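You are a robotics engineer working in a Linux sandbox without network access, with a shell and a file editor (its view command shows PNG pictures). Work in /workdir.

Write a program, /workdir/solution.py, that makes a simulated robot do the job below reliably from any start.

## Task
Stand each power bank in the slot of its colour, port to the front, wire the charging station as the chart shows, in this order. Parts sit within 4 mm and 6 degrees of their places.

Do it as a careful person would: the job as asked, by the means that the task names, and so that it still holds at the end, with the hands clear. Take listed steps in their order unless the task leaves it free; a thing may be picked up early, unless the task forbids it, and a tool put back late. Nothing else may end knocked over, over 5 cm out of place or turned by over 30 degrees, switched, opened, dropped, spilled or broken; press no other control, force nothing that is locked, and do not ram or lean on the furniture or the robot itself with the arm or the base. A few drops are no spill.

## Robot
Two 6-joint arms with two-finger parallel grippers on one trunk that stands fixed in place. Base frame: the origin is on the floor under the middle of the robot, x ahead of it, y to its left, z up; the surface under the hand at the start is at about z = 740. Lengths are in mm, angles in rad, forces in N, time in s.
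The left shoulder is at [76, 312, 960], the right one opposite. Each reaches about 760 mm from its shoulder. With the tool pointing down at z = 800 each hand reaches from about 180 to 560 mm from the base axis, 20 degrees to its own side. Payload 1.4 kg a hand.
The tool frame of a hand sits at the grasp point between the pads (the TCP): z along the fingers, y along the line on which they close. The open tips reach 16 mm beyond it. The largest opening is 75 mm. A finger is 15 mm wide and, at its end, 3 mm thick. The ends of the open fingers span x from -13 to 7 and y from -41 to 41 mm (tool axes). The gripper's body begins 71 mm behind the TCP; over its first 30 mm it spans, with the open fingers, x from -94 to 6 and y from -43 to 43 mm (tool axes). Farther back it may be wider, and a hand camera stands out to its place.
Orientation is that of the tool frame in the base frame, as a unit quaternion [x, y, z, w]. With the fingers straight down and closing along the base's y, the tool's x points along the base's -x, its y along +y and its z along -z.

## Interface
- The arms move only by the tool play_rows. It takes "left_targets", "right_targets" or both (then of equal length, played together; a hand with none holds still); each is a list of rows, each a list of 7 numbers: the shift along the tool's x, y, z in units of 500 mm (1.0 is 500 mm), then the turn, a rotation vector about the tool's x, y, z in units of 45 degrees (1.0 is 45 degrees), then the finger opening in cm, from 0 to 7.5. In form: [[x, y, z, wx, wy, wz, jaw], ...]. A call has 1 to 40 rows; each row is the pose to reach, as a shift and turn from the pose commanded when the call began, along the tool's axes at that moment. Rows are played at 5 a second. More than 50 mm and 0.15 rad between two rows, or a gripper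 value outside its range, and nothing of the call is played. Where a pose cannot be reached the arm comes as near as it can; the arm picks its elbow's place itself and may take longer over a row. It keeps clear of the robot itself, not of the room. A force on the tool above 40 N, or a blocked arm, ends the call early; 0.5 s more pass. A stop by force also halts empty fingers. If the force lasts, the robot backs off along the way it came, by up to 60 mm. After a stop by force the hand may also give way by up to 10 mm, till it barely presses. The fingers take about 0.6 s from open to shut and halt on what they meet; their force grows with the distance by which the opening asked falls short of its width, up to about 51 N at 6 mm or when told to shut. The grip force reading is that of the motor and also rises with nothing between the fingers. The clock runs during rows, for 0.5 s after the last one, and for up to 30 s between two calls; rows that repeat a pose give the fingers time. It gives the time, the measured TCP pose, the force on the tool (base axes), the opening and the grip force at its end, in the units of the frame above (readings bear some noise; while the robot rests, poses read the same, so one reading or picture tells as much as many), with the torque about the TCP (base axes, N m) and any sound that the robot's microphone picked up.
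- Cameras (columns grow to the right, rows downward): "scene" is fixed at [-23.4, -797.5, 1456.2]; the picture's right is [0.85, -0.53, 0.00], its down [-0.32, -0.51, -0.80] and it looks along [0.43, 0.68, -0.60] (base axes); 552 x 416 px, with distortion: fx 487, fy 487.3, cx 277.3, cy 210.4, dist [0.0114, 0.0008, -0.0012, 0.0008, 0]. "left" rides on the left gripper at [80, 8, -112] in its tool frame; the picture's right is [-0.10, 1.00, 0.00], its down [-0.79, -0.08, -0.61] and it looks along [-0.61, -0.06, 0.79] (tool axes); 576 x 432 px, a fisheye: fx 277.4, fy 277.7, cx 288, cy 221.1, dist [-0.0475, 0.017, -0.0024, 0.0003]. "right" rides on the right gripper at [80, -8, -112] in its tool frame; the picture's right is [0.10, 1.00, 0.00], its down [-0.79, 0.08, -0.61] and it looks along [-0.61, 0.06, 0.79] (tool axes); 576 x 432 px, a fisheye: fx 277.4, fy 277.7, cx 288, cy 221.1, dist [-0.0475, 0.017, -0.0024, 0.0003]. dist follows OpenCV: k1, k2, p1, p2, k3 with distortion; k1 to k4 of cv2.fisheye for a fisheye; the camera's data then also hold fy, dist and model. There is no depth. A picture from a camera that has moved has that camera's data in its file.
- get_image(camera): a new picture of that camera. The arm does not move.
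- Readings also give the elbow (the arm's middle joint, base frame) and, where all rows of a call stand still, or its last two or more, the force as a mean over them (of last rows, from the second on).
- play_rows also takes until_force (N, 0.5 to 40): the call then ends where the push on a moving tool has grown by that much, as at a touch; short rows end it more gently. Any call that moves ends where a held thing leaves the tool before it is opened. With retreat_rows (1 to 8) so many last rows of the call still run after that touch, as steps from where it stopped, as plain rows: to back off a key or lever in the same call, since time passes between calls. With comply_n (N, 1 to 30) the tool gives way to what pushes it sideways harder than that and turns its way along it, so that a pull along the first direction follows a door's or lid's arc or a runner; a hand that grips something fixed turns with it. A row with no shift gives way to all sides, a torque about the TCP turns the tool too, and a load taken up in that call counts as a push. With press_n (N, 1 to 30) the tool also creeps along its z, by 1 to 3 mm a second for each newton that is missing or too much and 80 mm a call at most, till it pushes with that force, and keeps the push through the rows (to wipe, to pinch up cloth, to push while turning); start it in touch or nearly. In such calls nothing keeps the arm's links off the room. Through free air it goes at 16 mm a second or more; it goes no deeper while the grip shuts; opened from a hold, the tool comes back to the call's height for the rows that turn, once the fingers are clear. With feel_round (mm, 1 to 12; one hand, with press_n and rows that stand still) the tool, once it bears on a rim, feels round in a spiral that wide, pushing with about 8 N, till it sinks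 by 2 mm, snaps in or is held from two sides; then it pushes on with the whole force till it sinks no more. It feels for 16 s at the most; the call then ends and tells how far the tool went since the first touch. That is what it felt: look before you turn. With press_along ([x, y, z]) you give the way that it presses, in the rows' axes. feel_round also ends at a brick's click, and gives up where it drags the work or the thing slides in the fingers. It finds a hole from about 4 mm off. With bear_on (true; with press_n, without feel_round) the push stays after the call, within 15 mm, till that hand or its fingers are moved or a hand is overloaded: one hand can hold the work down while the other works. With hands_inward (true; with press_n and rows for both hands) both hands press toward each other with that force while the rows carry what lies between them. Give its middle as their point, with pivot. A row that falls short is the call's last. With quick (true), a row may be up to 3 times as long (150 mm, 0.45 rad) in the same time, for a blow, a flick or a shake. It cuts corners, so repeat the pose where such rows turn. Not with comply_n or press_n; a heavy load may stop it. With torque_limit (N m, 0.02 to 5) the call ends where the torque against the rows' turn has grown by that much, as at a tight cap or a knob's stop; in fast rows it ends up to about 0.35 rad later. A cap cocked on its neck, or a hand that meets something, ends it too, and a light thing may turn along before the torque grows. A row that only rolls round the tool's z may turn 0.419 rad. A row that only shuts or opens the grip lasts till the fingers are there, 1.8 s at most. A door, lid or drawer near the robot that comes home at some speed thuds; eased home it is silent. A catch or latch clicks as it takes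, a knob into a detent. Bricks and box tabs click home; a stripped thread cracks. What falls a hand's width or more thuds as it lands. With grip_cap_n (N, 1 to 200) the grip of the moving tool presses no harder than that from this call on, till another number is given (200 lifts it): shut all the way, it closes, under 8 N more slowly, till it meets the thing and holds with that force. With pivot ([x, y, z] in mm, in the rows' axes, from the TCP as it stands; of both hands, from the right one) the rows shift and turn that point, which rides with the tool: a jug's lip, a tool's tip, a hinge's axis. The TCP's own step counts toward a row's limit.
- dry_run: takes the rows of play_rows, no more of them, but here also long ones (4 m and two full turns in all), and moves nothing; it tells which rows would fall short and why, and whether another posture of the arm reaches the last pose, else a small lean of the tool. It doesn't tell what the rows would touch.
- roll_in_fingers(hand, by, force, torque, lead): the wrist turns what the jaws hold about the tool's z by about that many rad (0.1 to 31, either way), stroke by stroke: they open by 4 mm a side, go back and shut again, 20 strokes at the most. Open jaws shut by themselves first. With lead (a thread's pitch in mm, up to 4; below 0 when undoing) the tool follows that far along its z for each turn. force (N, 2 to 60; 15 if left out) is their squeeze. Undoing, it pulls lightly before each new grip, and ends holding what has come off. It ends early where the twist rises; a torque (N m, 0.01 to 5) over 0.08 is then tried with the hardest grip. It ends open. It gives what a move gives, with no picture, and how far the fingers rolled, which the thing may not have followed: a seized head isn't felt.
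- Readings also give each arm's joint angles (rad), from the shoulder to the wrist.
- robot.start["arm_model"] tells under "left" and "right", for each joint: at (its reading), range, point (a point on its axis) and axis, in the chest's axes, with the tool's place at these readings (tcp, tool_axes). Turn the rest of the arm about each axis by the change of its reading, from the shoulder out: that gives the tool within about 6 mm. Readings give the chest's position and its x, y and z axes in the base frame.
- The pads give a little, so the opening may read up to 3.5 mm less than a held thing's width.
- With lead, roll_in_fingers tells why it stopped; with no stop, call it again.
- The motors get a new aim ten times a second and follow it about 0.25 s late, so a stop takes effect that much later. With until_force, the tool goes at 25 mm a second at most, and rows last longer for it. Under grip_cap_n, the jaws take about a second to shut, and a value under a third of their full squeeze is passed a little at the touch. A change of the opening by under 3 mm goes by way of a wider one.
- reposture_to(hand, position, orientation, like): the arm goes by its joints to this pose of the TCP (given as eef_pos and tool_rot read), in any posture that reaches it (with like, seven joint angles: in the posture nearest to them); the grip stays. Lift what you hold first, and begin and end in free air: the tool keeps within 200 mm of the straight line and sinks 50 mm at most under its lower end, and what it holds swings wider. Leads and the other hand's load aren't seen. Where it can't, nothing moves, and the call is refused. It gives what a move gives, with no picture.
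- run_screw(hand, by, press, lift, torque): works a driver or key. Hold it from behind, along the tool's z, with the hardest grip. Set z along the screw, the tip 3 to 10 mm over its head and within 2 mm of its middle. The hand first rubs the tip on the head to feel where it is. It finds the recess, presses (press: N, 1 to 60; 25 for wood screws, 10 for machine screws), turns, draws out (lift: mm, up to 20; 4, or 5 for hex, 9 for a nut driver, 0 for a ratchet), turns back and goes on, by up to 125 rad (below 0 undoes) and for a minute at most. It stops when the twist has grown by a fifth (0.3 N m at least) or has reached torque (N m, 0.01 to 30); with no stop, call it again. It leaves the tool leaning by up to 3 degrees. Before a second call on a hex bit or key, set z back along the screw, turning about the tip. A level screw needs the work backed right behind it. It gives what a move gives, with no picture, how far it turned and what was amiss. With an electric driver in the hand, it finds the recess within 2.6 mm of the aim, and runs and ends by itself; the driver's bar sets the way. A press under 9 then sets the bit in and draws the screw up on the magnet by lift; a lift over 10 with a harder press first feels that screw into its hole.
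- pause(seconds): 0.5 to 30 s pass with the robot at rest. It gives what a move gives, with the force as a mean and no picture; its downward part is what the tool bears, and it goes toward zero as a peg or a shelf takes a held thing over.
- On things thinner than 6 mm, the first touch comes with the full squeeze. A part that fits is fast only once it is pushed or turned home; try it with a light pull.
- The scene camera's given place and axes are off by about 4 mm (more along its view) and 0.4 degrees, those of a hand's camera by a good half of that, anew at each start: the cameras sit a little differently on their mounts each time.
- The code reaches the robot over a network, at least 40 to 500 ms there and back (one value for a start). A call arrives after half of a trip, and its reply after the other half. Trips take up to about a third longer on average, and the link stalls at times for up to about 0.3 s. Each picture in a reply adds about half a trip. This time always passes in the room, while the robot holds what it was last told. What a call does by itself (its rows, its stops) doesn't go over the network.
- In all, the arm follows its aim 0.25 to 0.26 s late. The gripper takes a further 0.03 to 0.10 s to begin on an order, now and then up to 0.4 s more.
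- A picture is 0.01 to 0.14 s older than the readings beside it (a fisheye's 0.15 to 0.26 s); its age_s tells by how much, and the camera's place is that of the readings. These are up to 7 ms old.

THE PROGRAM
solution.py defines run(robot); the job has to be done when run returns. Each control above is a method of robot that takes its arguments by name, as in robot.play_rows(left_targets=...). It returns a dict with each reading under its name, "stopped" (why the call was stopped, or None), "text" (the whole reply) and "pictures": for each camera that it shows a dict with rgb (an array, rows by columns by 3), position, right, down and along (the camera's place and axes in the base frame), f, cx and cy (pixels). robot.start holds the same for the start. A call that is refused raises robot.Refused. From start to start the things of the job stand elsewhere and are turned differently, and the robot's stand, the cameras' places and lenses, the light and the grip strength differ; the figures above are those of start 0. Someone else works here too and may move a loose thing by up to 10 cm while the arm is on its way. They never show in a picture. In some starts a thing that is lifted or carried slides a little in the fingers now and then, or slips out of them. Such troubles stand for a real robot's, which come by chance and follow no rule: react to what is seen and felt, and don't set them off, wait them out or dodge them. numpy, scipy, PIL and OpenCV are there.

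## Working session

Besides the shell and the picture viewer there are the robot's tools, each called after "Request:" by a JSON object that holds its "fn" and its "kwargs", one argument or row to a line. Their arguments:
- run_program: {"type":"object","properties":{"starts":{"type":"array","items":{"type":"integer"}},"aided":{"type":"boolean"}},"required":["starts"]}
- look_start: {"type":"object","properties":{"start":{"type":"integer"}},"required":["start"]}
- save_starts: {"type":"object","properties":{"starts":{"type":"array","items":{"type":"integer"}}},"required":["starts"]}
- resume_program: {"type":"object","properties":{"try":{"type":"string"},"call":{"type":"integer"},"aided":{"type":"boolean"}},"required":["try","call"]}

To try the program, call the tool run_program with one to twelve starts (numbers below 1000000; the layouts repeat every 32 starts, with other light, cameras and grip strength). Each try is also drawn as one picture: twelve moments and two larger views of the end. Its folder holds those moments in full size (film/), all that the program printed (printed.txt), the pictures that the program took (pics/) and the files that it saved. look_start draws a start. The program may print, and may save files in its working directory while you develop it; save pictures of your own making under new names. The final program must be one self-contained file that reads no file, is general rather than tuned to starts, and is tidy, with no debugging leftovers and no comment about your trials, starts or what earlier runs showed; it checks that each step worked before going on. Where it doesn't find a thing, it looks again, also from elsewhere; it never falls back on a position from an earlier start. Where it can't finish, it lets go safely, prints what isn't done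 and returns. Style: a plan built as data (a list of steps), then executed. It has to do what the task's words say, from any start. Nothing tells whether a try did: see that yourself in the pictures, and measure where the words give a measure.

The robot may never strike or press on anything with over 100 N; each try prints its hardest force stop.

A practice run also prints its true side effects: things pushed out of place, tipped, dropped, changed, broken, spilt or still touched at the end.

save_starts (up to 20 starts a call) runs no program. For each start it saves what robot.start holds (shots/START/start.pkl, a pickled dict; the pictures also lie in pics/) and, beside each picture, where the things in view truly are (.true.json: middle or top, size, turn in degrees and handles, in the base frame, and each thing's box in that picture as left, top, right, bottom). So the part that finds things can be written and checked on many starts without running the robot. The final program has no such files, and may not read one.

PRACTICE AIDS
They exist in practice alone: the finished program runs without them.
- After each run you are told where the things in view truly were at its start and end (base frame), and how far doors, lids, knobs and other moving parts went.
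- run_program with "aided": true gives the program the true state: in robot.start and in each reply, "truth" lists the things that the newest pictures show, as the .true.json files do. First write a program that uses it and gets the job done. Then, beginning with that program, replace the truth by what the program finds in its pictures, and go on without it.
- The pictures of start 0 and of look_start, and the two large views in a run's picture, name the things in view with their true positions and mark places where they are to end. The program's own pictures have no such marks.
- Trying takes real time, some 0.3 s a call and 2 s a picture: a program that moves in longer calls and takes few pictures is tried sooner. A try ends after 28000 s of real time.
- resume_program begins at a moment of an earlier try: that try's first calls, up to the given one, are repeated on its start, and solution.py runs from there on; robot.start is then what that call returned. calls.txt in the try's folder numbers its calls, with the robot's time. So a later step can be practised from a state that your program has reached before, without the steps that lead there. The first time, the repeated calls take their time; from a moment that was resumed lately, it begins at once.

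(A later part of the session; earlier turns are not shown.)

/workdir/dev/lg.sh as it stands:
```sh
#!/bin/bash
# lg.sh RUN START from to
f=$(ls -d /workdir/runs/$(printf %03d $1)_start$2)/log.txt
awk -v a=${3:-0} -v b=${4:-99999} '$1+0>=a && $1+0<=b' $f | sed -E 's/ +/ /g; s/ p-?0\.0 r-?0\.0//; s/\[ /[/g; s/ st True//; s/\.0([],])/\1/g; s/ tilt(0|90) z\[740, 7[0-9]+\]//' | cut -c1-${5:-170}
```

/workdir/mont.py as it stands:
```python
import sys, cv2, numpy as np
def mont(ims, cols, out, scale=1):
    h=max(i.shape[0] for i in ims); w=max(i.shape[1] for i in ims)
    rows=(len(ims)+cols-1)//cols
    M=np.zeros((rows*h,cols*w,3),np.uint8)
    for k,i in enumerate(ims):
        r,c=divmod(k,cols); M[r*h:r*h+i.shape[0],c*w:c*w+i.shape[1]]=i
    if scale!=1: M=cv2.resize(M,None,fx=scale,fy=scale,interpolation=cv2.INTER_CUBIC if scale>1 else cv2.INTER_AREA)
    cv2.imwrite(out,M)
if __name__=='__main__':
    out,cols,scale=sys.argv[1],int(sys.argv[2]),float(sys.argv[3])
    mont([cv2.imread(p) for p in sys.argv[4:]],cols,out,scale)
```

Request:
{"fn": "run_program", "kwargs": {
  "starts": [51,60,55,37,36,4],
  "aided": true
}}

```text
start 51: the program ran to its end; ended at 846 s after 355 calls; force stops 2, the hardest at 40 N; side effects: none; picture: runs/022_start51/film.png
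truly, at the start (base frame, mm): power bank middle [539.0, 337.0, 768.0], turned -84.0 degrees; power bank middle [569.0, 462.0, 768.0], turned 15.0 degrees; power bank middle [550.0, 279.0, 768.0], turned -87.0 degrees; red lead middle [357.0, 352.0, 742.0]; large plug middle [375.0, 254.0, 744.0], turned -158.0 degrees; small plug middle [411.0, 270.0, 744.0], turned -158.0 degrees; green lead middle [441.0, -474.0, 743.0]; large plug middle [392.0, -388.0, 745.0], turned 43.0 degrees; small plug middle [361.0, -416.0, 744.0], turned 38.0 degrees; blue lead middle [654.0, 339.0, 742.0]; large plug middle [662.0, 240.0, 744.0], turned -163.0 degrees; small plug middle [700.0, 253.0, 744.0], turned -163.0 degrees; yellow lead middle [450.0, -408.0, 742.0]; large plug middle [494.0, -320.0, 744.0], turned -13.0 degrees; small plug middle [455.0, -309.0, 744.0], turned -15.0 degrees; black lead middle [698.0, -496.0, 742.0]
truly, at the end (base frame, mm): power bank middle [561.0, 208.0, 774.0], turned -89.0 degrees; power bank middle [561.0, 161.0, 774.0], turned -90.0 degrees; power bank middle [560.0, 112.0, 774.0], turned -90.0 degrees; red lead middle [411.0, 120.0, 757.0]; large plug middle [497.0, 36.0, 772.0], turned -90.0 degrees; small plug middle [496.0, 207.0, 774.0], turned -89.0 degrees; green lead middle [467.0, 72.0, 774.0]; large plug middle [497.0, -2.0, 772.0], turned 90.0 degrees; small plug middle [497.0, 161.0, 774.0], turned 90.0 degrees; blue lead middle [408.0, 32.0, 755.0]; large plug middle [497.0, -40.0, 772.0], turned -90.0 degrees; small plug middle [496.0, 112.0, 774.0], turned -90.0 degrees; yellow lead middle [417.0, -142.0, 757.0]; large plug middle [497.0, -78.0, 772.0], turned -90.0 degrees; small plug middle [496.0, -205.0, 772.0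], turned -90.0 degrees; black lead middle [414.0, -204.0, 755.0]
Trouble: the blue bank doesn't go into its slot.

start 60: the program ran to its end; ended at 760 s after 318 calls; force stops 0; side effects: none; picture: runs/022_start60/film.png
truly, at the start (base frame, mm): power bank middle [500.0, 386.0, 768.0], turned 90.0 degrees; power bank middle [515.0, 440.0, 768.0], turned -110.0 degrees; power bank middle [469.0, 327.0, 768.0], turned -93.0 degrees; red lead middle [313.0, 327.0, 742.0]; large plug middle [290.0, 231.0, 744.0], turned 178.0 degrees; small plug middle [330.0, 231.0, 744.0], turned 178.0 degrees; green lead middle [382.0, -442.0, 742.0]; large plug middle [405.0, -346.0, 744.0], turned -2.0 degrees; small plug middle [365.0, -346.0, 744.0], turned -2.0 degrees; blue lead middle [762.0, 313.0, 742.0]; large plug middle [700.0, 234.0, 744.0], turned 153.0 degrees; small plug middle [736.0, 217.0, 744.0], turned 153.0 degrees; yellow lead middle [450.0, -470.0, 742.0]; large plug middle [488.0, -378.0, 744.0], turned -11.0 degrees; small plug middle [449.0, -372.0, 744.0], turned -11.0 degrees; black lead middle [635.0, -465.0, 742.0]
truly, at the end (base frame, mm): power bank middle [511.0, 258.0, 774.0], turned -89.0 degrees; power bank middle [510.0, 210.0, 774.0], turned -90.0 degrees; power bank middle [511.0, 162.0, 774.0], turned -90.0 degrees; red lead middle [361.0, 169.0, 757.0]; large plug middle [447.0, 86.0, 772.0], turned -90.0 degrees; small plug middle [446.0, 257.0, 774.0], turned -89.0 degrees; green lead middle [360.0, 131.0, 758.0]; large plug middle [447.0, 48.0, 772.0], turned -90.0 degrees; small plug middle [446.0, 210.0, 774.0], turned -90.0 degrees; blue lead middle [359.0, 84.0, 755.0]; large plug middle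 [447.0, 10.0, 772.0], turned -90.0 degrees; small plug middle [447.0, 162.0, 774.0], turned -90.0 degrees; yellow lead middle [368.0, -90.0, 756.0]; large plug middle [447.0, -28.0, 772.0], turned -90.0 degrees; small plug middle [446.0, -155.0, 772.0], turned -90.0 degrees; black lead middle [364.0, -154.0, 754.0]
Trouble: out of the right arm's reach.

start 55: the program ran to its end; ended at 1307 s after 557 calls; force stops 0; side effects: none; picture: runs/022_start55/film.png
truly, at the start (base frame, mm): power bank middle [517.0, 297.0, 768.0], turned -78.0 degrees; power bank middle [491.0, 418.0, 768.0], turned 102.0 degrees; power bank middle [538.0, 210.0, 768.0], turned -98.0 degrees; red lead middle [303.0, 258.0, 742.0]; large plug middle [332.0, 163.0, 744.0], turned -152.0 degrees; small plug middle [367.0, 183.0, 744.0], turned -152.0 degrees; green lead middle [397.0, -547.0, 743.0]; large plug middle [462.0, -470.0, 745.0], turned -29.0 degrees; small plug middle [423.0, -452.0, 744.0], turned -27.0 degrees; blue lead middle [676.0, 350.0, 742.0]; large plug middle [635.0, 259.0, 744.0], turned 167.0 degrees; small plug middle [674.0, 251.0, 744.0], turned 167.0 degrees; yellow lead middle [470.0, -480.0, 742.0]; large plug middle [466.0, -381.0, 744.0], turned 14.0 degrees; small plug middle [428.0, -392.0, 744.0], turned 13.0 degrees; black lead middle [726.0, -454.0, 742.0]
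truly, at the end (base frame, mm): power bank middle [561.0, 158.0, 774.0], turned -89.0 degrees; power bank middle [559.0, 110.0, 774.0], turned -89.0 degrees; power bank middle [561.0, 62.0, 774.0], turned -89.0 degrees; red lead middle [411.0, 69.0, 757.0]; large plug middle [497.0, -14.0, 772.0], turned -90.0 degrees; small plug middle [497.0, 157.0, 774.0], turned -89.0 degrees; green lead middle [409.0, 29.0, 757.0]; large plug middle [497.0, -52.0, 772.0], turned -90.0 degrees; small plug middle [495.0, 108.0, 774.0], turned -88.0 degrees; blue lead middle [408.0, -18.0, 755.0]; large plug middle [497.0, -90.0, 772.0], turned -90.0 degrees; small plug middle [496.0, 61.0, 773.0], turned -89.0 degrees; yellow lead middle [414.0, -202.0, 759.0]; large plug middle [497.0, -128.0, 772.0], turned -90.0 degrees; small plug middle [496.0, -255.0, 772.0], turned 90.0 degrees; black lead middle [426.0, -263.0, 756.0]
Trouble: the yellow small plug doesn't find its port.
Trouble: the yellow small plug doesn't find its port.

start 37: the program ran to its end; ended at 1200 s after 517 calls; force stops 1, the hardest at 40 N; side effects: none; picture: runs/022_start37/film.png
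truly, at the start (base frame, mm): power bank middle [488.0, 346.0, 768.0], turned -97.0 degrees; power bank middle [514.0, 437.0, 768.0], turned 150.0 degrees; power bank middle [374.0, 173.0, 768.0], turned -87.0 degrees; red lead middle [404.0, 352.0, 742.0]; large plug middle [395.0, 253.0, 744.0], turned -173.0 degrees; small plug middle [435.0, 259.0, 744.0], turned -173.0 degrees; green lead middle [318.0, -471.0, 742.0]; large plug middle [375.0, -389.0, 744.0], turned -24.0 degrees; small plug middle [338.0, -375.0, 744.0], turned -24.0 degrees; blue lead middle [600.0, 343.0, 742.0]; large plug middle [523.0, 280.0, 744.0], turned 141.0 degrees; small plug middle [554.0, 255.0, 744.0], turned 141.0 degrees; yellow lead middle [402.0, -411.0, 742.0]; large plug middle [449.0, -323.0, 744.0], turned -16.0 degrees; small plug middle [410.0, -313.0, 744.0], turned -17.0 degrees; black lead middle [678.0, -464.0, 742.0]
truly, at the end (base frame, mm): power bank middle [510.0, 208.0, 774.0], turned -89.0 degrees; power bank middle [509.0, 159.0, 774.0], turned -90.0 degrees; power bank middle [511.0, 112.0, 774.0], turned -90.0 degrees; red lead middle [361.0, 120.0, 756.0]; large plug middle [447.0, 36.0, 772.0], turned -90.0 degrees; small plug middle [446.0, 207.0, 774.0], turned -89.0 degrees; green lead middle [359.0, 80.0, 757.0]; large plug middle [447.0, -2.0, 772.0], turned -90.0 degrees; small plug middle [445.0, 159.0, 774.0], turned -90.0 degrees; blue lead middle [358.0, 35.0, 756.0]; large plug middle [447.0, -40.0, 772.0], turned -91.0 degrees; small plug middle [447.0, 111.0, 774.0], turned -90.0 degrees; yellow lead middle [386.0, -116.0, 765.0]; large plug middle [446.0, -78.0, 774.0], turned 90.0 degrees; small plug middle [446.0, -205.0, 772.0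], turned -91.0 degrees; black lead middle [369.0, -211.0, 761.0]
Trouble: no clear way for the right arm.
The yellow small plug is let go where it is: no clear way for the right arm.
Trouble: the right arm fell short.
Trouble: the yellow small plug has slid in the fingers.
Trouble: stopped in row 1 (right hand): the force on the tool passed its limit at 40 N (the readings are from after the stop); the commanded pose is now the measured one.
Trouble: not all plugs were home.

start 36: the program ran to its end; ended at 802 s after 331 calls; force stops 0; side effects: none; picture: runs/022_start36/film.png
truly, at the start (base frame, mm): power bank middle [533.0, 354.0, 768.0], turned -89.0 degrees; power bank middle [588.0, 465.0, 768.0], turned -95.0 degrees; power bank middle [420.0, 195.0, 768.0], turned -103.0 degrees; red lead middle [425.0, 354.0, 742.0]; large plug middle [359.0, 280.0, 744.0], turned 150.0 degrees; small plug middle [394.0, 261.0, 744.0], turned 150.0 degrees; green lead middle [421.0, -416.0, 743.0]; large plug middle [391.0, -321.0, 745.0], turned 29.0 degrees; small plug middle [354.0, -344.0, 744.0], turned 33.0 degrees; blue lead middle [697.0, 298.0, 742.0]; large plug middle [650.0, 210.0, 744.0], turned 163.0 degrees; small plug middle [688.0, 200.0, 744.0], turned 163.0 degrees; yellow lead middle [433.0, -356.0, 742.0]; large plug middle [458.0, -261.0, 744.0], turned 3.0 degrees; small plug middle [416.0, -259.0, 744.0], turned -4.0 degrees; black lead middle [660.0, -444.0, 742.0]
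truly, at the end (base frame, mm): power bank middle [561.0, 208.0, 774.0], turned -89.0 degrees; power bank middle [560.0, 160.0, 774.0], turned -90.0 degrees; power bank middle [561.0, 113.0, 774.0], turned -90.0 degrees; red lead middle [411.0, 120.0, 757.0]; large plug middle [497.0, 36.0, 772.0], turned -90.0 degrees; small plug middle [496.0, 207.0, 774.0], turned -89.0 degrees; green lead middle [455.0, 69.0, 771.0]; large plug middle [497.0, -2.0, 772.0], turned 90.0 degrees; small plug middle [496.0, 160.0, 773.0], turned 90.0 degrees; blue lead middle [409.0, 33.0, 756.0]; large plug middle [497.0, -40.0, 772.0], turned -90.0 degrees; small plug middle [497.0, 113.0, 774.0], turned -90.0 degrees; yellow lead middle [417.0, -140.0, 756.0]; large plug middle [497.0, -78.0, 772.0], turned -90.0 degrees; small plug middle [496.0, -205.0, 772.0], turned -90.0 degrees; black lead middle [414.0, -205.0, 754.0]
Trouble: the blue small plug has slid in the fingers.

start 4: the program ran to its end; ended at 835 s after 352 calls; force stops 0; side effects: none; picture: runs/022_start4/film.png
truly, at the start (base frame, mm): power bank middle [533.0, 354.0, 768.0], turned -89.0 degrees; power bank middle [588.0, 465.0, 768.0], turned -95.0 degrees; power bank middle [420.0, 195.0, 768.0], turned -103.0 degrees; red lead middle [425.0, 354.0, 742.0]; large plug middle [359.0, 280.0, 744.0], turned 150.0 degrees; small plug middle [394.0, 261.0, 744.0], turned 150.0 degrees; green lead middle [421.0, -416.0, 743.0]; large plug middle [391.0, -321.0, 745.0], turned 29.0 degrees; small plug middle [354.0, -344.0, 744.0], turned 33.0 degrees; blue lead middle [697.0, 298.0, 742.0]; small plug middle [688.0, 200.0, 744.0], turned 163.0 degrees; yellow lead middle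 [433.0, -356.0, 742.0]; large plug middle [458.0, -261.0, 744.0], turned 3.0 degrees; small plug middle [416.0, -259.0, 744.0], turned -4.0 degrees; black lead middle [660.0, -444.0, 742.0]; round plug middle [721.0, -365.0, 745.0], turned -26.0 degrees
truly, at the end (base frame, mm): power bank middle [561.0, 208.0, 774.0], turned -89.0 degrees; power bank middle [561.0, 160.0, 774.0], turned -89.0 degrees; power bank middle [560.0, 112.0, 774.0], turned -90.0 degrees; red lead middle [413.0, 124.0, 755.0]; large plug middle [497.0, 36.0, 772.0], turned -90.0 degrees; small plug middle [497.0, 207.0, 774.0], turned -89.0 degrees; green lead middle [430.0, 60.0, 763.0]; large plug middle [497.0, -2.0, 772.0], turned 90.0 degrees; small plug middle [496.0, 159.0, 774.0], turned 91.0 degrees; blue lead middle [408.0, 42.0, 757.0]; large plug middle [497.0, -40.0, 772.0], turned -90.0 degrees; small plug middle [496.0, 111.0, 774.0], turned -89.0 degrees; yellow lead middle [417.0, -140.0, 756.0]; large plug middle [497.0, -78.0, 772.0], turned -90.0 degrees; small plug middle [496.0, -205.0, 772.0], turned -90.0 degrees; black lead middle [414.0, -204.0, 754.0]
Trouble: the blue bank doesn't stand right.
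Trouble: out of the left arm's reach.
```

```bash
cd /workdir; for s in 51 60 4 36; do echo "#### $s"; dev/lg.sh 22 $s | grep -E "===|TROUBLE|STOPPED|NO GRIP|rest |rake|press_home|recover|LOGERR|see_gap|cpu" | cut -c1-150; done
```

```text
#### 51
 15 34 === stand blue bank
 35 93 TROUBLE in stand : the blue bank doesn't go into its slot
 35 93 recover
 37 97 rest blue bank [-82. 162. 28.] h0.0 [413.9 122.5 772.8] yaw-1 lean-15 roll-0
 43 110 === stand blue bank
 60 143 === stand red bank
 81 187 === stand green bank
 102 235 === connect red large plug hub 1
 122 282 === connect red small plug red bank
 138 316 === connect green small plug green bank
 148 338 rest green small plug [-60. -36. 4.7] h120.0 [417.8 -92. 743.3] yaw-63 lean-33 roll0
 172 403 STOPPED stopped in row 12 (right hand): the force on the tool passed its limit at 40 N (the readings are from after the stop); the commanded 
 178 417 STOPPED stopped in row 9 (right hand): the force on the tool passed its limit at 40 N (the readings are from after the stop); the commanded p
 184 432 STOPPED stopped in row 11 (right hand): the arm was blocked; the commanded pose is now the measured one
 200 464 === connect green large plug hub 2
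 219 514 === connect blue large plug hub 3
 240 575 === connect blue small plug blue bank
 257 616 === connect yellow large plug hub DOCK
 273 655 === connect yellow large plug hub DOCK
 289 688 === connect black round plug hub IN
 315 758 === connect black round plug supply
 329 791 STOPPED stopped in row 9 (right hand): the arm was blocked; the commanded pose is now the measured one
 332 795 STOPPED stopped in row 9 (right hand): the arm was blocked; the commanded pose is now the measured one
 342 816 see_gap red bank 0.9
 342 816 see_gap green bank 1.0
 344 819 see_gap blue bank 0.9
 344 819 see_gap hub 1 -0.5
 346 822 see_gap hub 2 -0.7
 346 822 see_gap hub 3 -0.6
 349 832 see_gap hub DOCK -0.3
 349 832 see_gap hub IN None
 351 835 see_gap hub IN -0.4
 351 835 see_gap dock -0.5
 353 838 see_gap supply -1.3
 355 846 cpu 23
#### 60
 15 33 === stand blue bank
 34 75 === stand red bank
 43 94 rest red bank [-60. 250. 28.] h75.0 [397.2 266.9 775. ] yaw-104 lean-15 roll0
 66 146 === stand green bank
 85 187 === connect red large plug hub 1
 101 223 === connect red small plug red bank
 117 257 === connect green small plug green bank
 125 277 rest green small plug [-148. 228. 4.5] h60.0 [309.2 241.3 745.6] yaw61 lean-28 roll0
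 147 331 === connect green large plug hub 2
 163 365 === connect blue large plug hub 3
 165 370 rake blue large plug left [11.3 -1. -11.3] yaw-40 lean-35 roll30 hook 65 step [-97. 101. 0.]
 177 399 rest blue large plug [50. 448. 4.5] h120.0 [507.1 462.1 743.3] yaw-59 lean-20 roll0
 203 476 === connect blue small plug blue bank
 219 511 === connect yellow large plug hub DOCK
 238 560 === connect yellow small plug dock
 255 599 === connect black round plug hub IN
 261 618 TROUBLE in stroke : out of the right arm's reach
 261 618 recover
 261 618 === connect black round plug hub IN
 285 682 === connect black round plug supply
 299 717 STOPPED stopped in row 10 (right hand): the arm was blocked; the commanded pose is now the measured one
 307 732 see_gap red bank -0.3
 307 732 see_gap green bank -0.2
 309 735 see_gap blue bank -0.4
 309 735 see_gap hub 1 -0.3
 311 738 see_gap hub 2 -0.7
 311 738 see_gap hub 3 -0.4
 313 742 see_gap hub DOCK -0.5
 313 742 see_gap hub IN -0.0
 316 752 see_gap dock -0.1
 316 752 see_gap supply -0.5
 318 760 cpu 24
#### 4
 15 34 === stand blue bank
 43 98 TROUBLE in stand : the blue bank doesn't stand right
 43 98 recover
 43 98 === stand blue bank
 61 133 === stand red bank
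 80 172 === stand green bank
 86 188 TROUBLE in stroke : out of the left arm's reach
 86 188 recover
 86 188 === stand green bank
 105 231 === connect red large plug hub 1
 121 267 === connect red small plug red bank
 137 300 === connect green small plug green bank
 145 319 rest green small plug [-104. 8. 4.5] h120.0 [399.6 -26.1 747.6] yaw-58 lean-33 roll0
 159 353 rest green small plug [-148. 228. 4.5] h75.0 [349.4 191.3 746.4] yaw77 lean-33 roll0
 181 406 === connect green large plug hub 2
 214 490 === connect blue large plug hub 3
 218 496 rake blue small plug left [11.2 -1.6 -11.3] yaw-8 lean-45 roll0 hook 65 step [-81. 114. 0.]
 244 569 === connect blue large plug hub 3
 262 615 === connect yellow large plug hub DOCK
 280 661 === connect yellow small plug dock
 298 702 === connect black round plug hub IN
 317 756 === connect black round plug supply
 331 789 STOPPED stopped in row 9 (right hand): the arm was blocked; the commanded pose is now the measured one
 339 804 see_gap red bank 1.0
 339 804 see_gap green bank 1.2
 341 807 see_gap blue bank None
 343 810 see_gap blue bank 1.2
 343 810 see_gap hub 1 -0.6
 345 814 see_gap hub 2 -0.3
 345 814 see_gap hub 3 -0.8
 348 824 see_gap hub DOCK -0.6
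 348 824 see_gap hub IN -0.1
 348 824 see_gap dock -0.5
 350 828 see_gap supply -0.9
 352 834 cpu 24
#### 36
 15 35 === stand blue bank
 34 78 === stand red bank
 53 119 === stand green bank
 76 174 === connect red large plug hub 1
 92 211 === connect red small plug red bank
 108 246 === connect green small plug green bank
 116 265 rest green small plug [-104. 8. 4.5] h120.0 [401. -24.4 745.9] yaw-58 lean-33 roll-0
 130 301 rest green small plug [-60. 52. 4.5] h60.0 [442.2 18.5 744.8] yaw62 lean-33 roll0
 152 356 === connect green large plug hub 2
 170 404 === connect blue large plug hub 3
 174 411 rake blue small plug left [9.5 -6.2 -11.3] yaw-33 lean-45 roll0 hook 65 step [-115. 81. 0.]
 198 480 === connect blue small plug blue bank
 208 507 TROUBLE in push_in : the blue small plug has slid in the fingers
 208 507 recover
 209 509 rest blue small plug [-148. 52. 4.5] h75.0 [355.9 17.9 746.3] yaw77 lean-32 roll-0
 214 521 === connect blue small plug blue bank
 230 556 === connect yellow large plug hub DOCK
 246 596 === connect yellow small plug dock
 260 629 STOPPED stopped in row 10 (right hand): the arm was blocked; the commanded pose is now the measured one
 265 636 === connect black round plug hub IN
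 284 691 === connect black round plug supply
 291 707 rest black round plug [-104. -256. 15.7] h-30.0 p0.0 r140.0 [409. -288.9 755.9] yaw-28 lean-33 roll50
 310 755 STOPPED stopped in row 10 (right hand): the arm was blocked; the commanded pose is now the measured one
 318 770 see_gap red bank 1.0
 318 770 see_gap green bank 0.8
 320 773 see_gap blue bank None
 322 777 see_gap blue bank 1.3
 322 777 see_gap hub 1 -0.8
 324 781 see_gap hub 2 -0.4
 324 781 see_gap hub 3 -0.5
 327 792 see_gap hub DOCK -0.4
 327 792 see_gap hub IN -0.0
 329 795 see_gap dock -0.4
 329 795 see_gap supply -0.4
 331 802 cpu 23
```

```bash
cd /workdir && for s in 55 37; do echo "#### $s"; dev/lg.sh 22 $s | grep -E "===|TROUBLE|STOPPED|NO GRIP|rest |rake|press_home|recover|LOGERR|see_gap|cpu" | cut -c1-150; done
```

```text
#### 55
 15 33 === stand blue bank
 34 72 === stand red bank
 56 121 === stand green bank
 65 140 rest green bank [-82. 184. 28.4] h45.0 [439.6 89.2 775. ] yaw-136 lean-15 roll0
 89 191 === connect red large plug hub 1
 105 224 === connect red small plug red bank
 121 256 === connect green small plug green bank
 138 297 === connect green large plug hub 2
 155 335 === connect blue large plug hub 3
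 176 394 === connect blue small plug blue bank
 192 428 === connect yellow large plug hub DOCK
 210 471 === connect yellow small plug dock
 218 491 rest yellow small plug [-170. 30. 6.] h30.0 p0.0 r-180.0 [348.3 -68.8 744.3] yaw29 lean-45 roll0
 283 668 TROUBLE in push_in : the yellow small plug doesn't find its port
 283 668 recover
 284 670 rest yellow small plug [-170. -124. 7.] h120.0 [345. -226.7 742.8] yaw119 lean-28 roll0
 289 682 === connect yellow small plug dock
 296 698 rest yellow small plug [-126. -58. 15.6] h105.0 p0.0 r40.0 [389. -159.6 754.2] yaw104 lean-33 roll-50
 315 748 STOPPED stopped in row 9 (right hand): the arm was blocked; the commanded pose is now the measured one
 318 752 STOPPED stopped in row 9 (right hand): the arm was blocked; the commanded pose is now the measured one
 323 762 STOPPED stopped in row 9 (right hand): the arm was blocked; the commanded pose is now the measured one
 326 766 STOPPED stopped in row 9 (right hand): the arm was blocked; the commanded pose is now the measured one
 331 776 STOPPED stopped in row 9 (right hand): the arm was blocked; the commanded pose is now the measured one
 334 780 STOPPED stopped in row 9 (right hand): the arm was blocked; the commanded pose is now the measured one
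 339 791 STOPPED stopped in row 9 (right hand): the arm was blocked; the commanded pose is now the measured one
 342 795 STOPPED stopped in row 9 (right hand): the arm was blocked; the commanded pose is now the measured one
 347 805 STOPPED stopped in row 9 (right hand): the arm was blocked; the commanded pose is now the measured one
 350 809 STOPPED stopped in row 9 (right hand): the arm was blocked; the commanded pose is now the measured one
 355 819 STOPPED stopped in row 9 (right hand): the arm was blocked; the commanded pose is now the measured one
 358 823 STOPPED stopped in row 9 (right hand): the arm was blocked; the commanded pose is now the measured one
 396 921 TROUBLE in push_in : the yellow small plug doesn't find its port
 396 921 recover
 397 923 rest yellow small plug [-82. -278. 7.] h-105.0 [427.2 -383.7 743.3] yaw-106 lean-33 roll0
 402 934 === connect yellow small plug dock
 409 952 rest yellow small plug [-60. -212. 15.6] h-90.0 p-0.0 r140.0 [453.1 -312.6 753. ] yaw-91 lean-33 roll50
 421 980 rest yellow small plug [-104. -212. 15.6] h-90.0 p-0.0 r140.0 [409.2 -311.3 752.8] yaw-91 lean-33 roll50
 433 1010 rest yellow small plug [-38. -146. 15.6] h-75.0 p-0.0 r140.0 [476.2 -245.4 752.5] yaw-76 lean-33 roll50
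 445 1040 rest yellow small plug [-38. -256. 15.6] h-75.0 p-0.0 r140.0 [474.6 -358.6 752.7] yaw-76 lean-33 roll50
 457 1072 rest yellow small plug [-104. -14. 15.6] h30.0 p-0.0 r140.0 [410.9 -114.9 753.3] yaw29 lean-40 roll50
 478 1117 === connect black round plug hub IN
 482 1125 rake black round plug right [7.8 -4.8 -13.1] yaw-109 lean-7 roll34 hook 110 step [-137. 30. 0.]
 494 1160 rest black round plug [182. -366. 15.7] h-15.0 p-0.0 r140.0 [687.6 -473.9 755.3] yaw-16 lean-40 roll50
 518 1221 === connect black round plug supply
 532 1255 STOPPED stopped in row 10 (right hand): the arm was blocked; the commanded pose is now the measured one
 540 1269 see_gap red bank None
 542 1272 see_gap red bank 1.2
 542 1272 see_gap green bank 1.6
 544 1276 see_gap blue bank None
 546 1280 see_gap blue bank 2.2
 548 1284 see_gap blue bank -0.6
 550 1287 see_gap hub 1 -0.4
 550 1287 see_gap hub 2 -0.5
 553 1298 see_gap hub 3 -0.3
 553 1298 see_gap hub DOCK -0.5
 553 1298 see_gap hub IN 0.1
 555 1301 see_gap dock -0.3
 555 1301 see_gap supply -0.5
 557 1307 cpu 36
#### 37
 15 33 === stand blue bank
 36 79 === stand red bank
 57 123 === stand green bank
 66 143 rest green bank [-82. 184. 28.] h45.0 [390.3 132.8 774.7] yaw-137 lean-15 roll0
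 90 200 === connect red large plug hub 1
 106 236 === connect red small plug red bank
 122 269 === connect green small plug green bank
 139 311 === connect green large plug hub 2
 156 351 === connect blue large plug hub 3
 174 402 === connect blue small plug blue bank
 191 443 === connect yellow large plug hub DOCK
 208 485 === connect yellow small plug dock
 215 502 rest yellow small plug [-170. -102. 15.6] h90.0 p-0.0 r140.0 [289.2 -152. 754.3] yaw88 lean-33 roll50
 227 536 rest yellow small plug [-104. -80. 15.6] h120.0 p-0.0 r40.0 [359. -130.7 753.7] yaw118 lean-33 roll-50
 227 536 TROUBLE in move : no clear way for the right arm
 227 536 recover
 228 537 rest yellow small plug [-104. -80. 15.6] h120.0 p-0.0 r40.0 [359. -130.7 753.7] yaw118 lean-33 roll-50
 228 537 TROUBLE in move : no clear way for the right arm
 229 539 === connect yellow small plug dock
 236 551 TROUBLE in stroke : the right arm fell short
 236 551 recover
 236 551 === connect yellow small plug dock
 238 558 rake yellow small plug right [-4.6 -2.9 -15. ] yaw32 lean20 roll0 hook 65 step [59. 19. 0.]
 245 574 rake yellow small plug right [-4.7 -2.8 -15. ] yaw31 lean20 roll0 hook 45 step [57. 20. 0.]
 257 601 rest yellow small plug [-170. 30. 15.6] h60.0 p-0.0 r140.0 [295.2 -21.1 755.5] yaw58 lean-33 roll50
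 276 645 STOPPED stopped in row 9 (right hand): the arm was blocked; the commanded pose is now the measured one
 279 650 STOPPED stopped in row 9 (right hand): the arm was blocked; the commanded pose is now the measured one
 284 660 STOPPED stopped in row 9 (right hand): the arm was blocked; the commanded pose is now the measured one
 287 665 STOPPED stopped in row 9 (right hand): the arm was blocked; the commanded pose is now the measured one
 292 676 STOPPED stopped in row 9 (right hand): the arm was blocked (hand on something outside); the commanded pose is now the measured one
 295 680 STOPPED stopped in row 9 (right hand): the arm was blocked (hand on something outside); the commanded pose is now the measured one
 300 691 STOPPED stopped in row 9 (right hand): the arm was blocked (hand on something outside); the commanded pose is now the measured one
 303 695 STOPPED stopped in row 9 (right hand): the arm was blocked (hand on something outside); the commanded pose is now the measured one
 308 706 STOPPED stopped in row 9 (right hand): the arm was blocked (hand on something outside); the commanded pose is now the measured one
 311 710 STOPPED stopped in row 9 (right hand): the arm was blocked (hand on something outside); the commanded pose is now the measured one
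 316 721 STOPPED stopped in row 9 (right hand): the arm was blocked (hand on something outside); the commanded pose is now the measured one
 319 725 STOPPED stopped in row 9 (right hand): the arm was blocked (hand on something outside); the commanded pose is now the measured one
 329 745 STOPPED stopped in row 9 (right hand): the arm was blocked (hand on something outside); the commanded pose is now the measured one
 332 749 STOPPED stopped in row 9 (right hand): the arm was blocked (hand on something outside); the commanded pose is now the measured one
 334 751 TROUBLE in push_in : the yellow small plug has slid in the fingers
 334 751 recover
 336 754 rest yellow small plug [-82. -36. 5.] h90.0 [381.2 -85.4 744. ] yaw88 lean-28 roll0
 341 768 === connect yellow small plug dock
 354 800 NO GRIP
 360 815 STOPPED stopped in row 1 (right hand): the force on the tool passed its limit at 40 N (the readings are from after the stop); the commanded p
 362 817 TROUBLE in grip : stopped in row 1 (right hand): the force on the tool passed its limit at 40 N (the readings are from after the stop); the c
 362 817 recover
 362 817 === connect yellow small plug dock
 380 860 STOPPED stopped in row 10 (right hand): the arm was blocked; the commanded pose is now the measured one
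 385 866 === connect black round plug hub IN
 392 883 rest black round plug [-104. -278. 6.] h90.0 [349.7 -334.7 742.3] yaw-92 lean-21 roll0
 415 953 === connect black round plug supply
 422 970 rest black round plug [-60. -278. 15.7] h-15.0 p0.0 r140.0 [392.7 -331.2 754.8] yaw-17 lean-33 roll50
 446 1026 see_gap red bank 1.0
 446 1026 see_gap green bank 1.3
 448 1030 see_gap blue bank 0.9
 450 1033 see_gap hub 1 -0.5
 450 1033 see_gap hub 2 -0.4
 453 1044 see_gap hub 3 -0.3
 453 1044 see_gap hub DOCK inf
 455 1048 see_gap hub DOCK inf
 457 1052 see_gap hub DOCK inf
 459 1057 see_gap hub DOCK inf
 459 1057 see_gap hub IN -0.1
 461 1061 see_gap dock None
 463 1065 see_gap dock None
 465 1069 see_gap dock -0.7
 467 1073 see_gap supply -0.1
 467 1073 === connect yellow large plug hub DOCK
 469 1077 rake yellow large plug right [8.7 7.2 -11.3] yaw40 lean-45 roll0 hook 45 step [-67. 20. 0.]
 481 1111 rest yellow large plug [-38. -322. 16.6] h-15.0 p0.0 r140.0 [413. -377.3 756. ] yaw-17 lean-35 roll50
 503 1162 recover
 506 1171 see_gap red bank 1.1
 506 1171 see_gap green bank 1.1
 508 1174 see_gap blue bank 0.7
 508 1174 see_gap hub 1 -0.4
 510 1177 see_gap hub 2 -0.3
 510 1177 see_gap hub 3 -0.3
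 513 1188 see_gap hub DOCK -0.2
 513 1188 see_gap hub IN -0.1
 515 1193 see_gap dock -0.4
 515 1193 see_gap supply -0.5
 517 1200 cpu 41
```

```bash
cd /workdir && dev/lg.sh 22 55 192 330 175 | grep -v "stroke miss" | awk '!/AFTER False/' | head -120
```

```text
 192 428 === connect yellow large plug hub DOCK
 195 436 look [-43. -290.] right
 195 436 found yellow large plug [-42.6 -289.5 5.4] h102.8 230 turn -103 | true large [467, -380, 744] h104
 195 436 found yellow small plug [-81.7 -299.5 5.4] h101.4 214 turn -101 | true small [428, -392, 744] h103
 197 441 see_again True [-44.7 -286. 2.8] h103.9 fit 0.95/51 st False | true large [467, -380, 744] h104
 197 441 close_on right yellow large plug [466.3 -388.6 740.7] yaw88 lean-33 roll0 open 34 cost 1.5
 199 446 shut 14.8
 200 448 holding 14.8 hold [1.3 0. -4.5] h0.0 p33.3 r-0.0
 200 448 lose yellow small plug [-84. -282.]
 202 454 see_held True fit 1.00/16 change [3.4 -0. 0.8 0. -0.1 -0. ] open 14.8
 205 460 TOUCH large hub DOCK [1.4 -0.3 -2.2] -1.6
 207 467 HEARD snap
 207 467 AFTER True [11.71 -0.22 -1.32]
 207 467 release yellow large plug [-9.3 -38.1 30. ] h-0.3 p-1.8 r0.5
 210 471 === connect yellow small plug dock
 212 475 look [-83. -281.] right
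 212 475 found yellow small plug [-120.5 -149.9 7.7] h-94.1 p0.0 r90.0 285 turn 94 | true small [390, -240, 744] h-91
 215 484 see_again True [-119.8 -147.3 8. ] h-85.8 p0.0 r90.0 fit 0.67/30 | true small [390, -240, 744] h-91
 215 484 close_on left yellow small plug [393.2 -247. 744.7] yaw-87 lean-45 roll0 open 23 cost 0.6
 217 490 shut 11.7
 218 491 holding 11.7 hold [-0.7 0. 1.7] h-0.0 p45.5 r180.0
 218 491 rest yellow small plug [-170. 30. 6.] h30.0 p0.0 r-180.0 [348.3 -68.8 744.3] yaw29 lean-45 roll0
 220 502 release yellow small plug [-167.7 25.6 11.2] h29.9 p-0.7 r178.5
 226 517 look [-168. 26.] right
 226 517 found yellow small plug [-164.7 8.9 5.7] h-6.8 227 turn 7 | true small [344, -82, 748] h-7
 228 521 see_again True [-164. 7.7 9.1] h-6.5 fit 0.83/39 | true small [344, -82, 748] h-7
 228 521 close_on right yellow small plug [351.3 -92. 746.1] yaw-8 lean-28 roll0 open 27 cost 0.2
 230 525 shut 13.5
 231 527 holding 13.5 hold [3.7 0. 1.5] h0.0 p27.8 r-0.0
 233 531 see_held False fit 0.52/8 change [0. 0. 0. 0. 0. 0.] open 13.5
 236 537 TOUCH small dock [-1.6 -0.4 -5.3] -5.8
 238 544 TOUCH small dock [-1. 0.2 -2.4] -2.4
 240 550 TOUCH small dock [-1.1 0.4 -2.1] -2.1
 242 556 TOUCH small dock [-1. 0.3 -2.1] -2.1
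 244 562 TOUCH small dock [-0.6 0.8 0.1] 0.1
 246 568 TOUCH small dock [-0.9 0.5 -0.9] -0.9
 250 576 see_held False fit 0.56/9 change [0. 0. 0. 0. 0. 0.] open 13.0
 253 583 TOUCH small dock [-0.3 -0.2 -3.7] -3.6
 255 589 TOUCH small dock [-0.4 -0.3 -1.7] -1.7
 257 595 TOUCH small dock [-0.2 -1.7 -1.6] -1.6
 259 601 TOUCH small dock [0.1 -0.7 -0.9] -0.9
 261 608 TOUCH small dock [-0.1 0. 0.1] 0.1
 263 614 TOUCH small dock [-0.2 0.5 -0.6] -0.6
 267 622 see_held False fit 0.62/10 change [0. 0. 0. 0. 0. 0.] open 7.8
 270 629 TOUCH small dock [-0.1 -1.6 -2.9] -2.7
 272 635 TOUCH small dock [-0.4 0.1 0.2] 0.2
 274 641 TOUCH small dock [-0.3 -2.3 0.4] 0.4
 276 648 TOUCH small dock [-0.5 0.5 0.3] 0.3
 278 654 TOUCH small dock [-0.5 -0.4 0.8] 0.8
 280 660 TOUCH small dock [-0.4 2.7 -2.3] -2.3
 283 668 TROUBLE in push_in : the yellow small plug doesn't find its port
 283 668 recover
 284 670 shut 7.8
 284 670 rest yellow small plug [-170. -124. 7.] h120.0 [345. -226.7 742.8] yaw119 lean-28 roll0
 286 678 release yellow small plug [-169.5 -122.8 14.4] h120.2 p-0.3 r-0.3
 289 682 === connect yellow small plug dock
 291 688 look [-169. -123.] right
 291 688 found yellow small plug [-162.7 -121.5 7.9] h20.9 p-0.0 r90.0 238 turn -21 | true small [346, -212, 748] h19
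 293 692 see_again True [-157. -119.2 6. ] h18.9 fit 0.52/25 | true small [346, -212, 748] h19
 293 692 close_on right yellow small plug [355.6 -219.6 741.3] yaw18 lean-33 roll0 open 23 cost 0.0
 295 696 shut 8.1
 296 698 holding 8.1 hold [0.7 0. -0.6] h0.0 p32.8 r90.0
 296 698 rest yellow small plug [-126. -58. 15.6] h105.0 p0.0 r40.0 [389. -159.6 754.2] yaw104 lean-33 roll-50
 298 708 release yellow small plug [-124.4 -56.9 14.2] h105.1 p0.0 r39.6
 303 719 look [-124. -57.] right
 303 719 found yellow small plug [-125.1 -65.9 8. ] h82.2 p-0.0 r90.0 234 turn -82 | true small [386, -157, 748] h80
 305 724 see_again True [-123.1 -57.2 6. ] h79.8 fit 0.56/26 | true small [386, -157, 748] h80
 305 724 close_on right yellow small plug [391.7 -158.9 741.3] yaw79 lean-33 roll0 open 23 cost 0.0
 307 729 shut 13.0
 308 731 holding 13.0 hold [2.4 0. -1.8] h0.0 p32.9 r0.0
 310 736 see_held False fit 0.36/6 change [0. 0. 0. 0. 0. 0.] open 13.0
 313 743 TOUCH small dock [2.7 0.3 -2.4] -1.3
 315 748 STOPPED stopped in row 9 (right hand): the arm was blocked; the commanded pose is now the measured one
 318 752 STOPPED stopped in row 9 (right hand): the arm was blocked; the commanded pose is now the measured one
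 321 757 TOUCH small dock [3.1 -0.7 -1.4] -1.4
 323 762 STOPPED stopped in row 9 (right hand): the arm was blocked; the commanded pose is now the measured one
 326 766 STOPPED stopped in row 9 (right hand): the arm was blocked; the commanded pose is now the measured one
 329 771 TOUCH small dock [2.7 -0.1 -0.9] -0.9
```

```bash
cd /workdir && cat dev/pv.py; dev/lg.sh 22 55 396 480 175 | grep -v "stroke miss" | awk '!/AFTER False/' | grep -E "found|see_again|shut|release|see_held|TOUCH"
```

```text
# pv.py RUNDIR-prefix out cols zoom x0 y0 x1 y1 n n n...   (n = picture index in rec.pkl by call number)
import sys,glob,pickle,cv2,numpy as np
sys.path.insert(0,'/workdir')
from mont import mont
def rdir(a):
    a=str(a).split('_'); return glob.glob(f'/workdir/runs/{int(a[0]):03d}_start'+(a[1] if len(a)>1 else '*'))[0]
def recs(a):
    f=open(rdir(a)+'/rec.pkl','rb'); out=[]
    while True:
        try: out.append(pickle.load(f))
        except Exception: return out
def dec(r):
    if isinstance(r,dict) and r.get('pictures'):
        r=dict(r); r['pictures']={c:{**p,'rgb':cv2.imdecode(p['rgb'],1)} for c,p in r['pictures'].items()}
    return r
if __name__=='__main__':
    R=recs(sys.argv[1]); cols=int(sys.argv[2]); k=float(sys.argv[3]); x0,y0,x1,y1=map(int,sys.argv[4].split(',')) if ',' in sys.argv[4] else (0,0,576,432); ims=[]
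    idx=[]
    for a in sys.argv[5:]:
        if '-' in a: lo,hi=map(int,a.split('-')); idx+=[i for i in range(lo,min(hi+1,len(R))) if R[i][0]=='get_image']
        else: idx.append(int(a))
    for i in idx:
        for c,p in dec(R[i][2])['pictures'].items():
            im=p['rgb'][...,::-1]; im=im[y0:y1,x0:x1]; im=cv2.resize(im if c=='scene' else im[::-1,::-1],None,fx=k,fy=k,interpolation=cv2.INTER_CUBIC if k>=1 else cv2.INTER_AREA)
            cv2.putText(im,f'{i} {c[0]}',(2,15),0,.5,(0,255,255)); ims.append(im)
    mont(ims,cols,'/workdir/v/a.png')
 397 923 shut 7.8
 399 930 release yellow small plug [-82.9 -278.8 10.8] h-105.1 p-0.1 r-0.3
 404 940 found yellow small plug [-86.6 -264.1 8. ] h-55.7 p0.0 r90.0 236 turn 56 | true small [423, -353, 747] h-56
 406 945 see_again True [-86.5 -263.5 7.8] h-54.6 p-0.0 r90.0 fit 0.97/42 | true small [423, -353, 747] h-56
 408 950 shut 8.1
 411 960 release yellow small plug [-59.6 -214.6 13.5] h-90.5 p0.1 r140.3
 416 970 found yellow small plug [-47.4 -206.7 8. ] h-35.1 p-0.0 r90.0 238 turn 35 | true small [462, -296, 746] h-26
 418 973 see_again True [-48.5 -206. 7.7] h-34.5 p-0.0 r90.0 fit 0.96/43 | true small [462, -296, 746] h-26
 420 978 shut 8.1
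 423 988 release yellow small plug [-104.6 -210.9 13.8] h-90.2 p0.2 r140.5
 428 999 found yellow small plug [-91.2 -208.1 8.1] h-53.0 p-0.0 r90.0 243 turn 53 | true small [418, -298, 746] h-43
 430 1003 see_again True [-91.4 -207.5 7.7] h-52.1 p-0.0 r90.0 fit 0.96/42 | true small [418, -298, 746] h-43
 432 1008 shut 8.1
 435 1017 release yellow small plug [-39. -146.3 14.2] h-75.1 p0.0 r140.1
 440 1029 found yellow small plug [-25.9 -136.2 8. ] h-20.7 p-0.0 r90.0 243 turn 21 | true small [483, -225, 746] h3
 442 1033 see_again True [-27. -135.3 7.8] h-19.6 p-0.0 r90.0 fit 0.97/44 | true small [483, -225, 746] h3
 444 1038 shut 8.1
 447 1049 release yellow small plug [-37.2 -255.6 14. ] h-75.1 p-0.1 r140.3
 452 1061 found yellow small plug [-27.1 -250.5 8. ] h-58.9 p-0.0 r90.0 240 turn 59 | true small [482, -340, 746] h-50
 454 1065 see_again True [-27.8 -249.8 7.7] h-59.3 p-0.0 r90.0 fit 0.98/46 | true small [482, -340, 746] h-50
 456 1070 shut 8.1
 459 1081 release yellow small plug [-102.8 -13.6 14.4] h30.3 p-0.7 r139.9
 464 1090 found yellow small plug [-94.5 -24.5 6.1] h35.8 237 turn -36 | true small [412, -116, 752] h-146 tilt96 z[743, 760]
 466 1094 see_again True [-95.5 -23. 10.5] h35.7 fit 0.77/35 | true small [412, -116, 752] h-146 tilt96 z[743, 760]
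 468 1098 shut 12.0
 471 1104 see_held True fit 1.00/16 change [1.6 0. 0.5 -0. -1.4 0. ] open 12.0
 474 1110 TOUCH small dock [0.3 -0.1 -1.3] -1.0
 475 1113 release yellow small plug [-12.4 -165. 30.7] h0.0 p-0.7 r0.0
 480 1122 found black round plug [240.7 -273.6 7.2] h74.0 259 turn -74 | no truth
```

```bash
cd /workdir && python3 dev/pv.py 22_55 3 1 - 212 226 228 233 291 303 305 310 404
```

```text
(no output)
```

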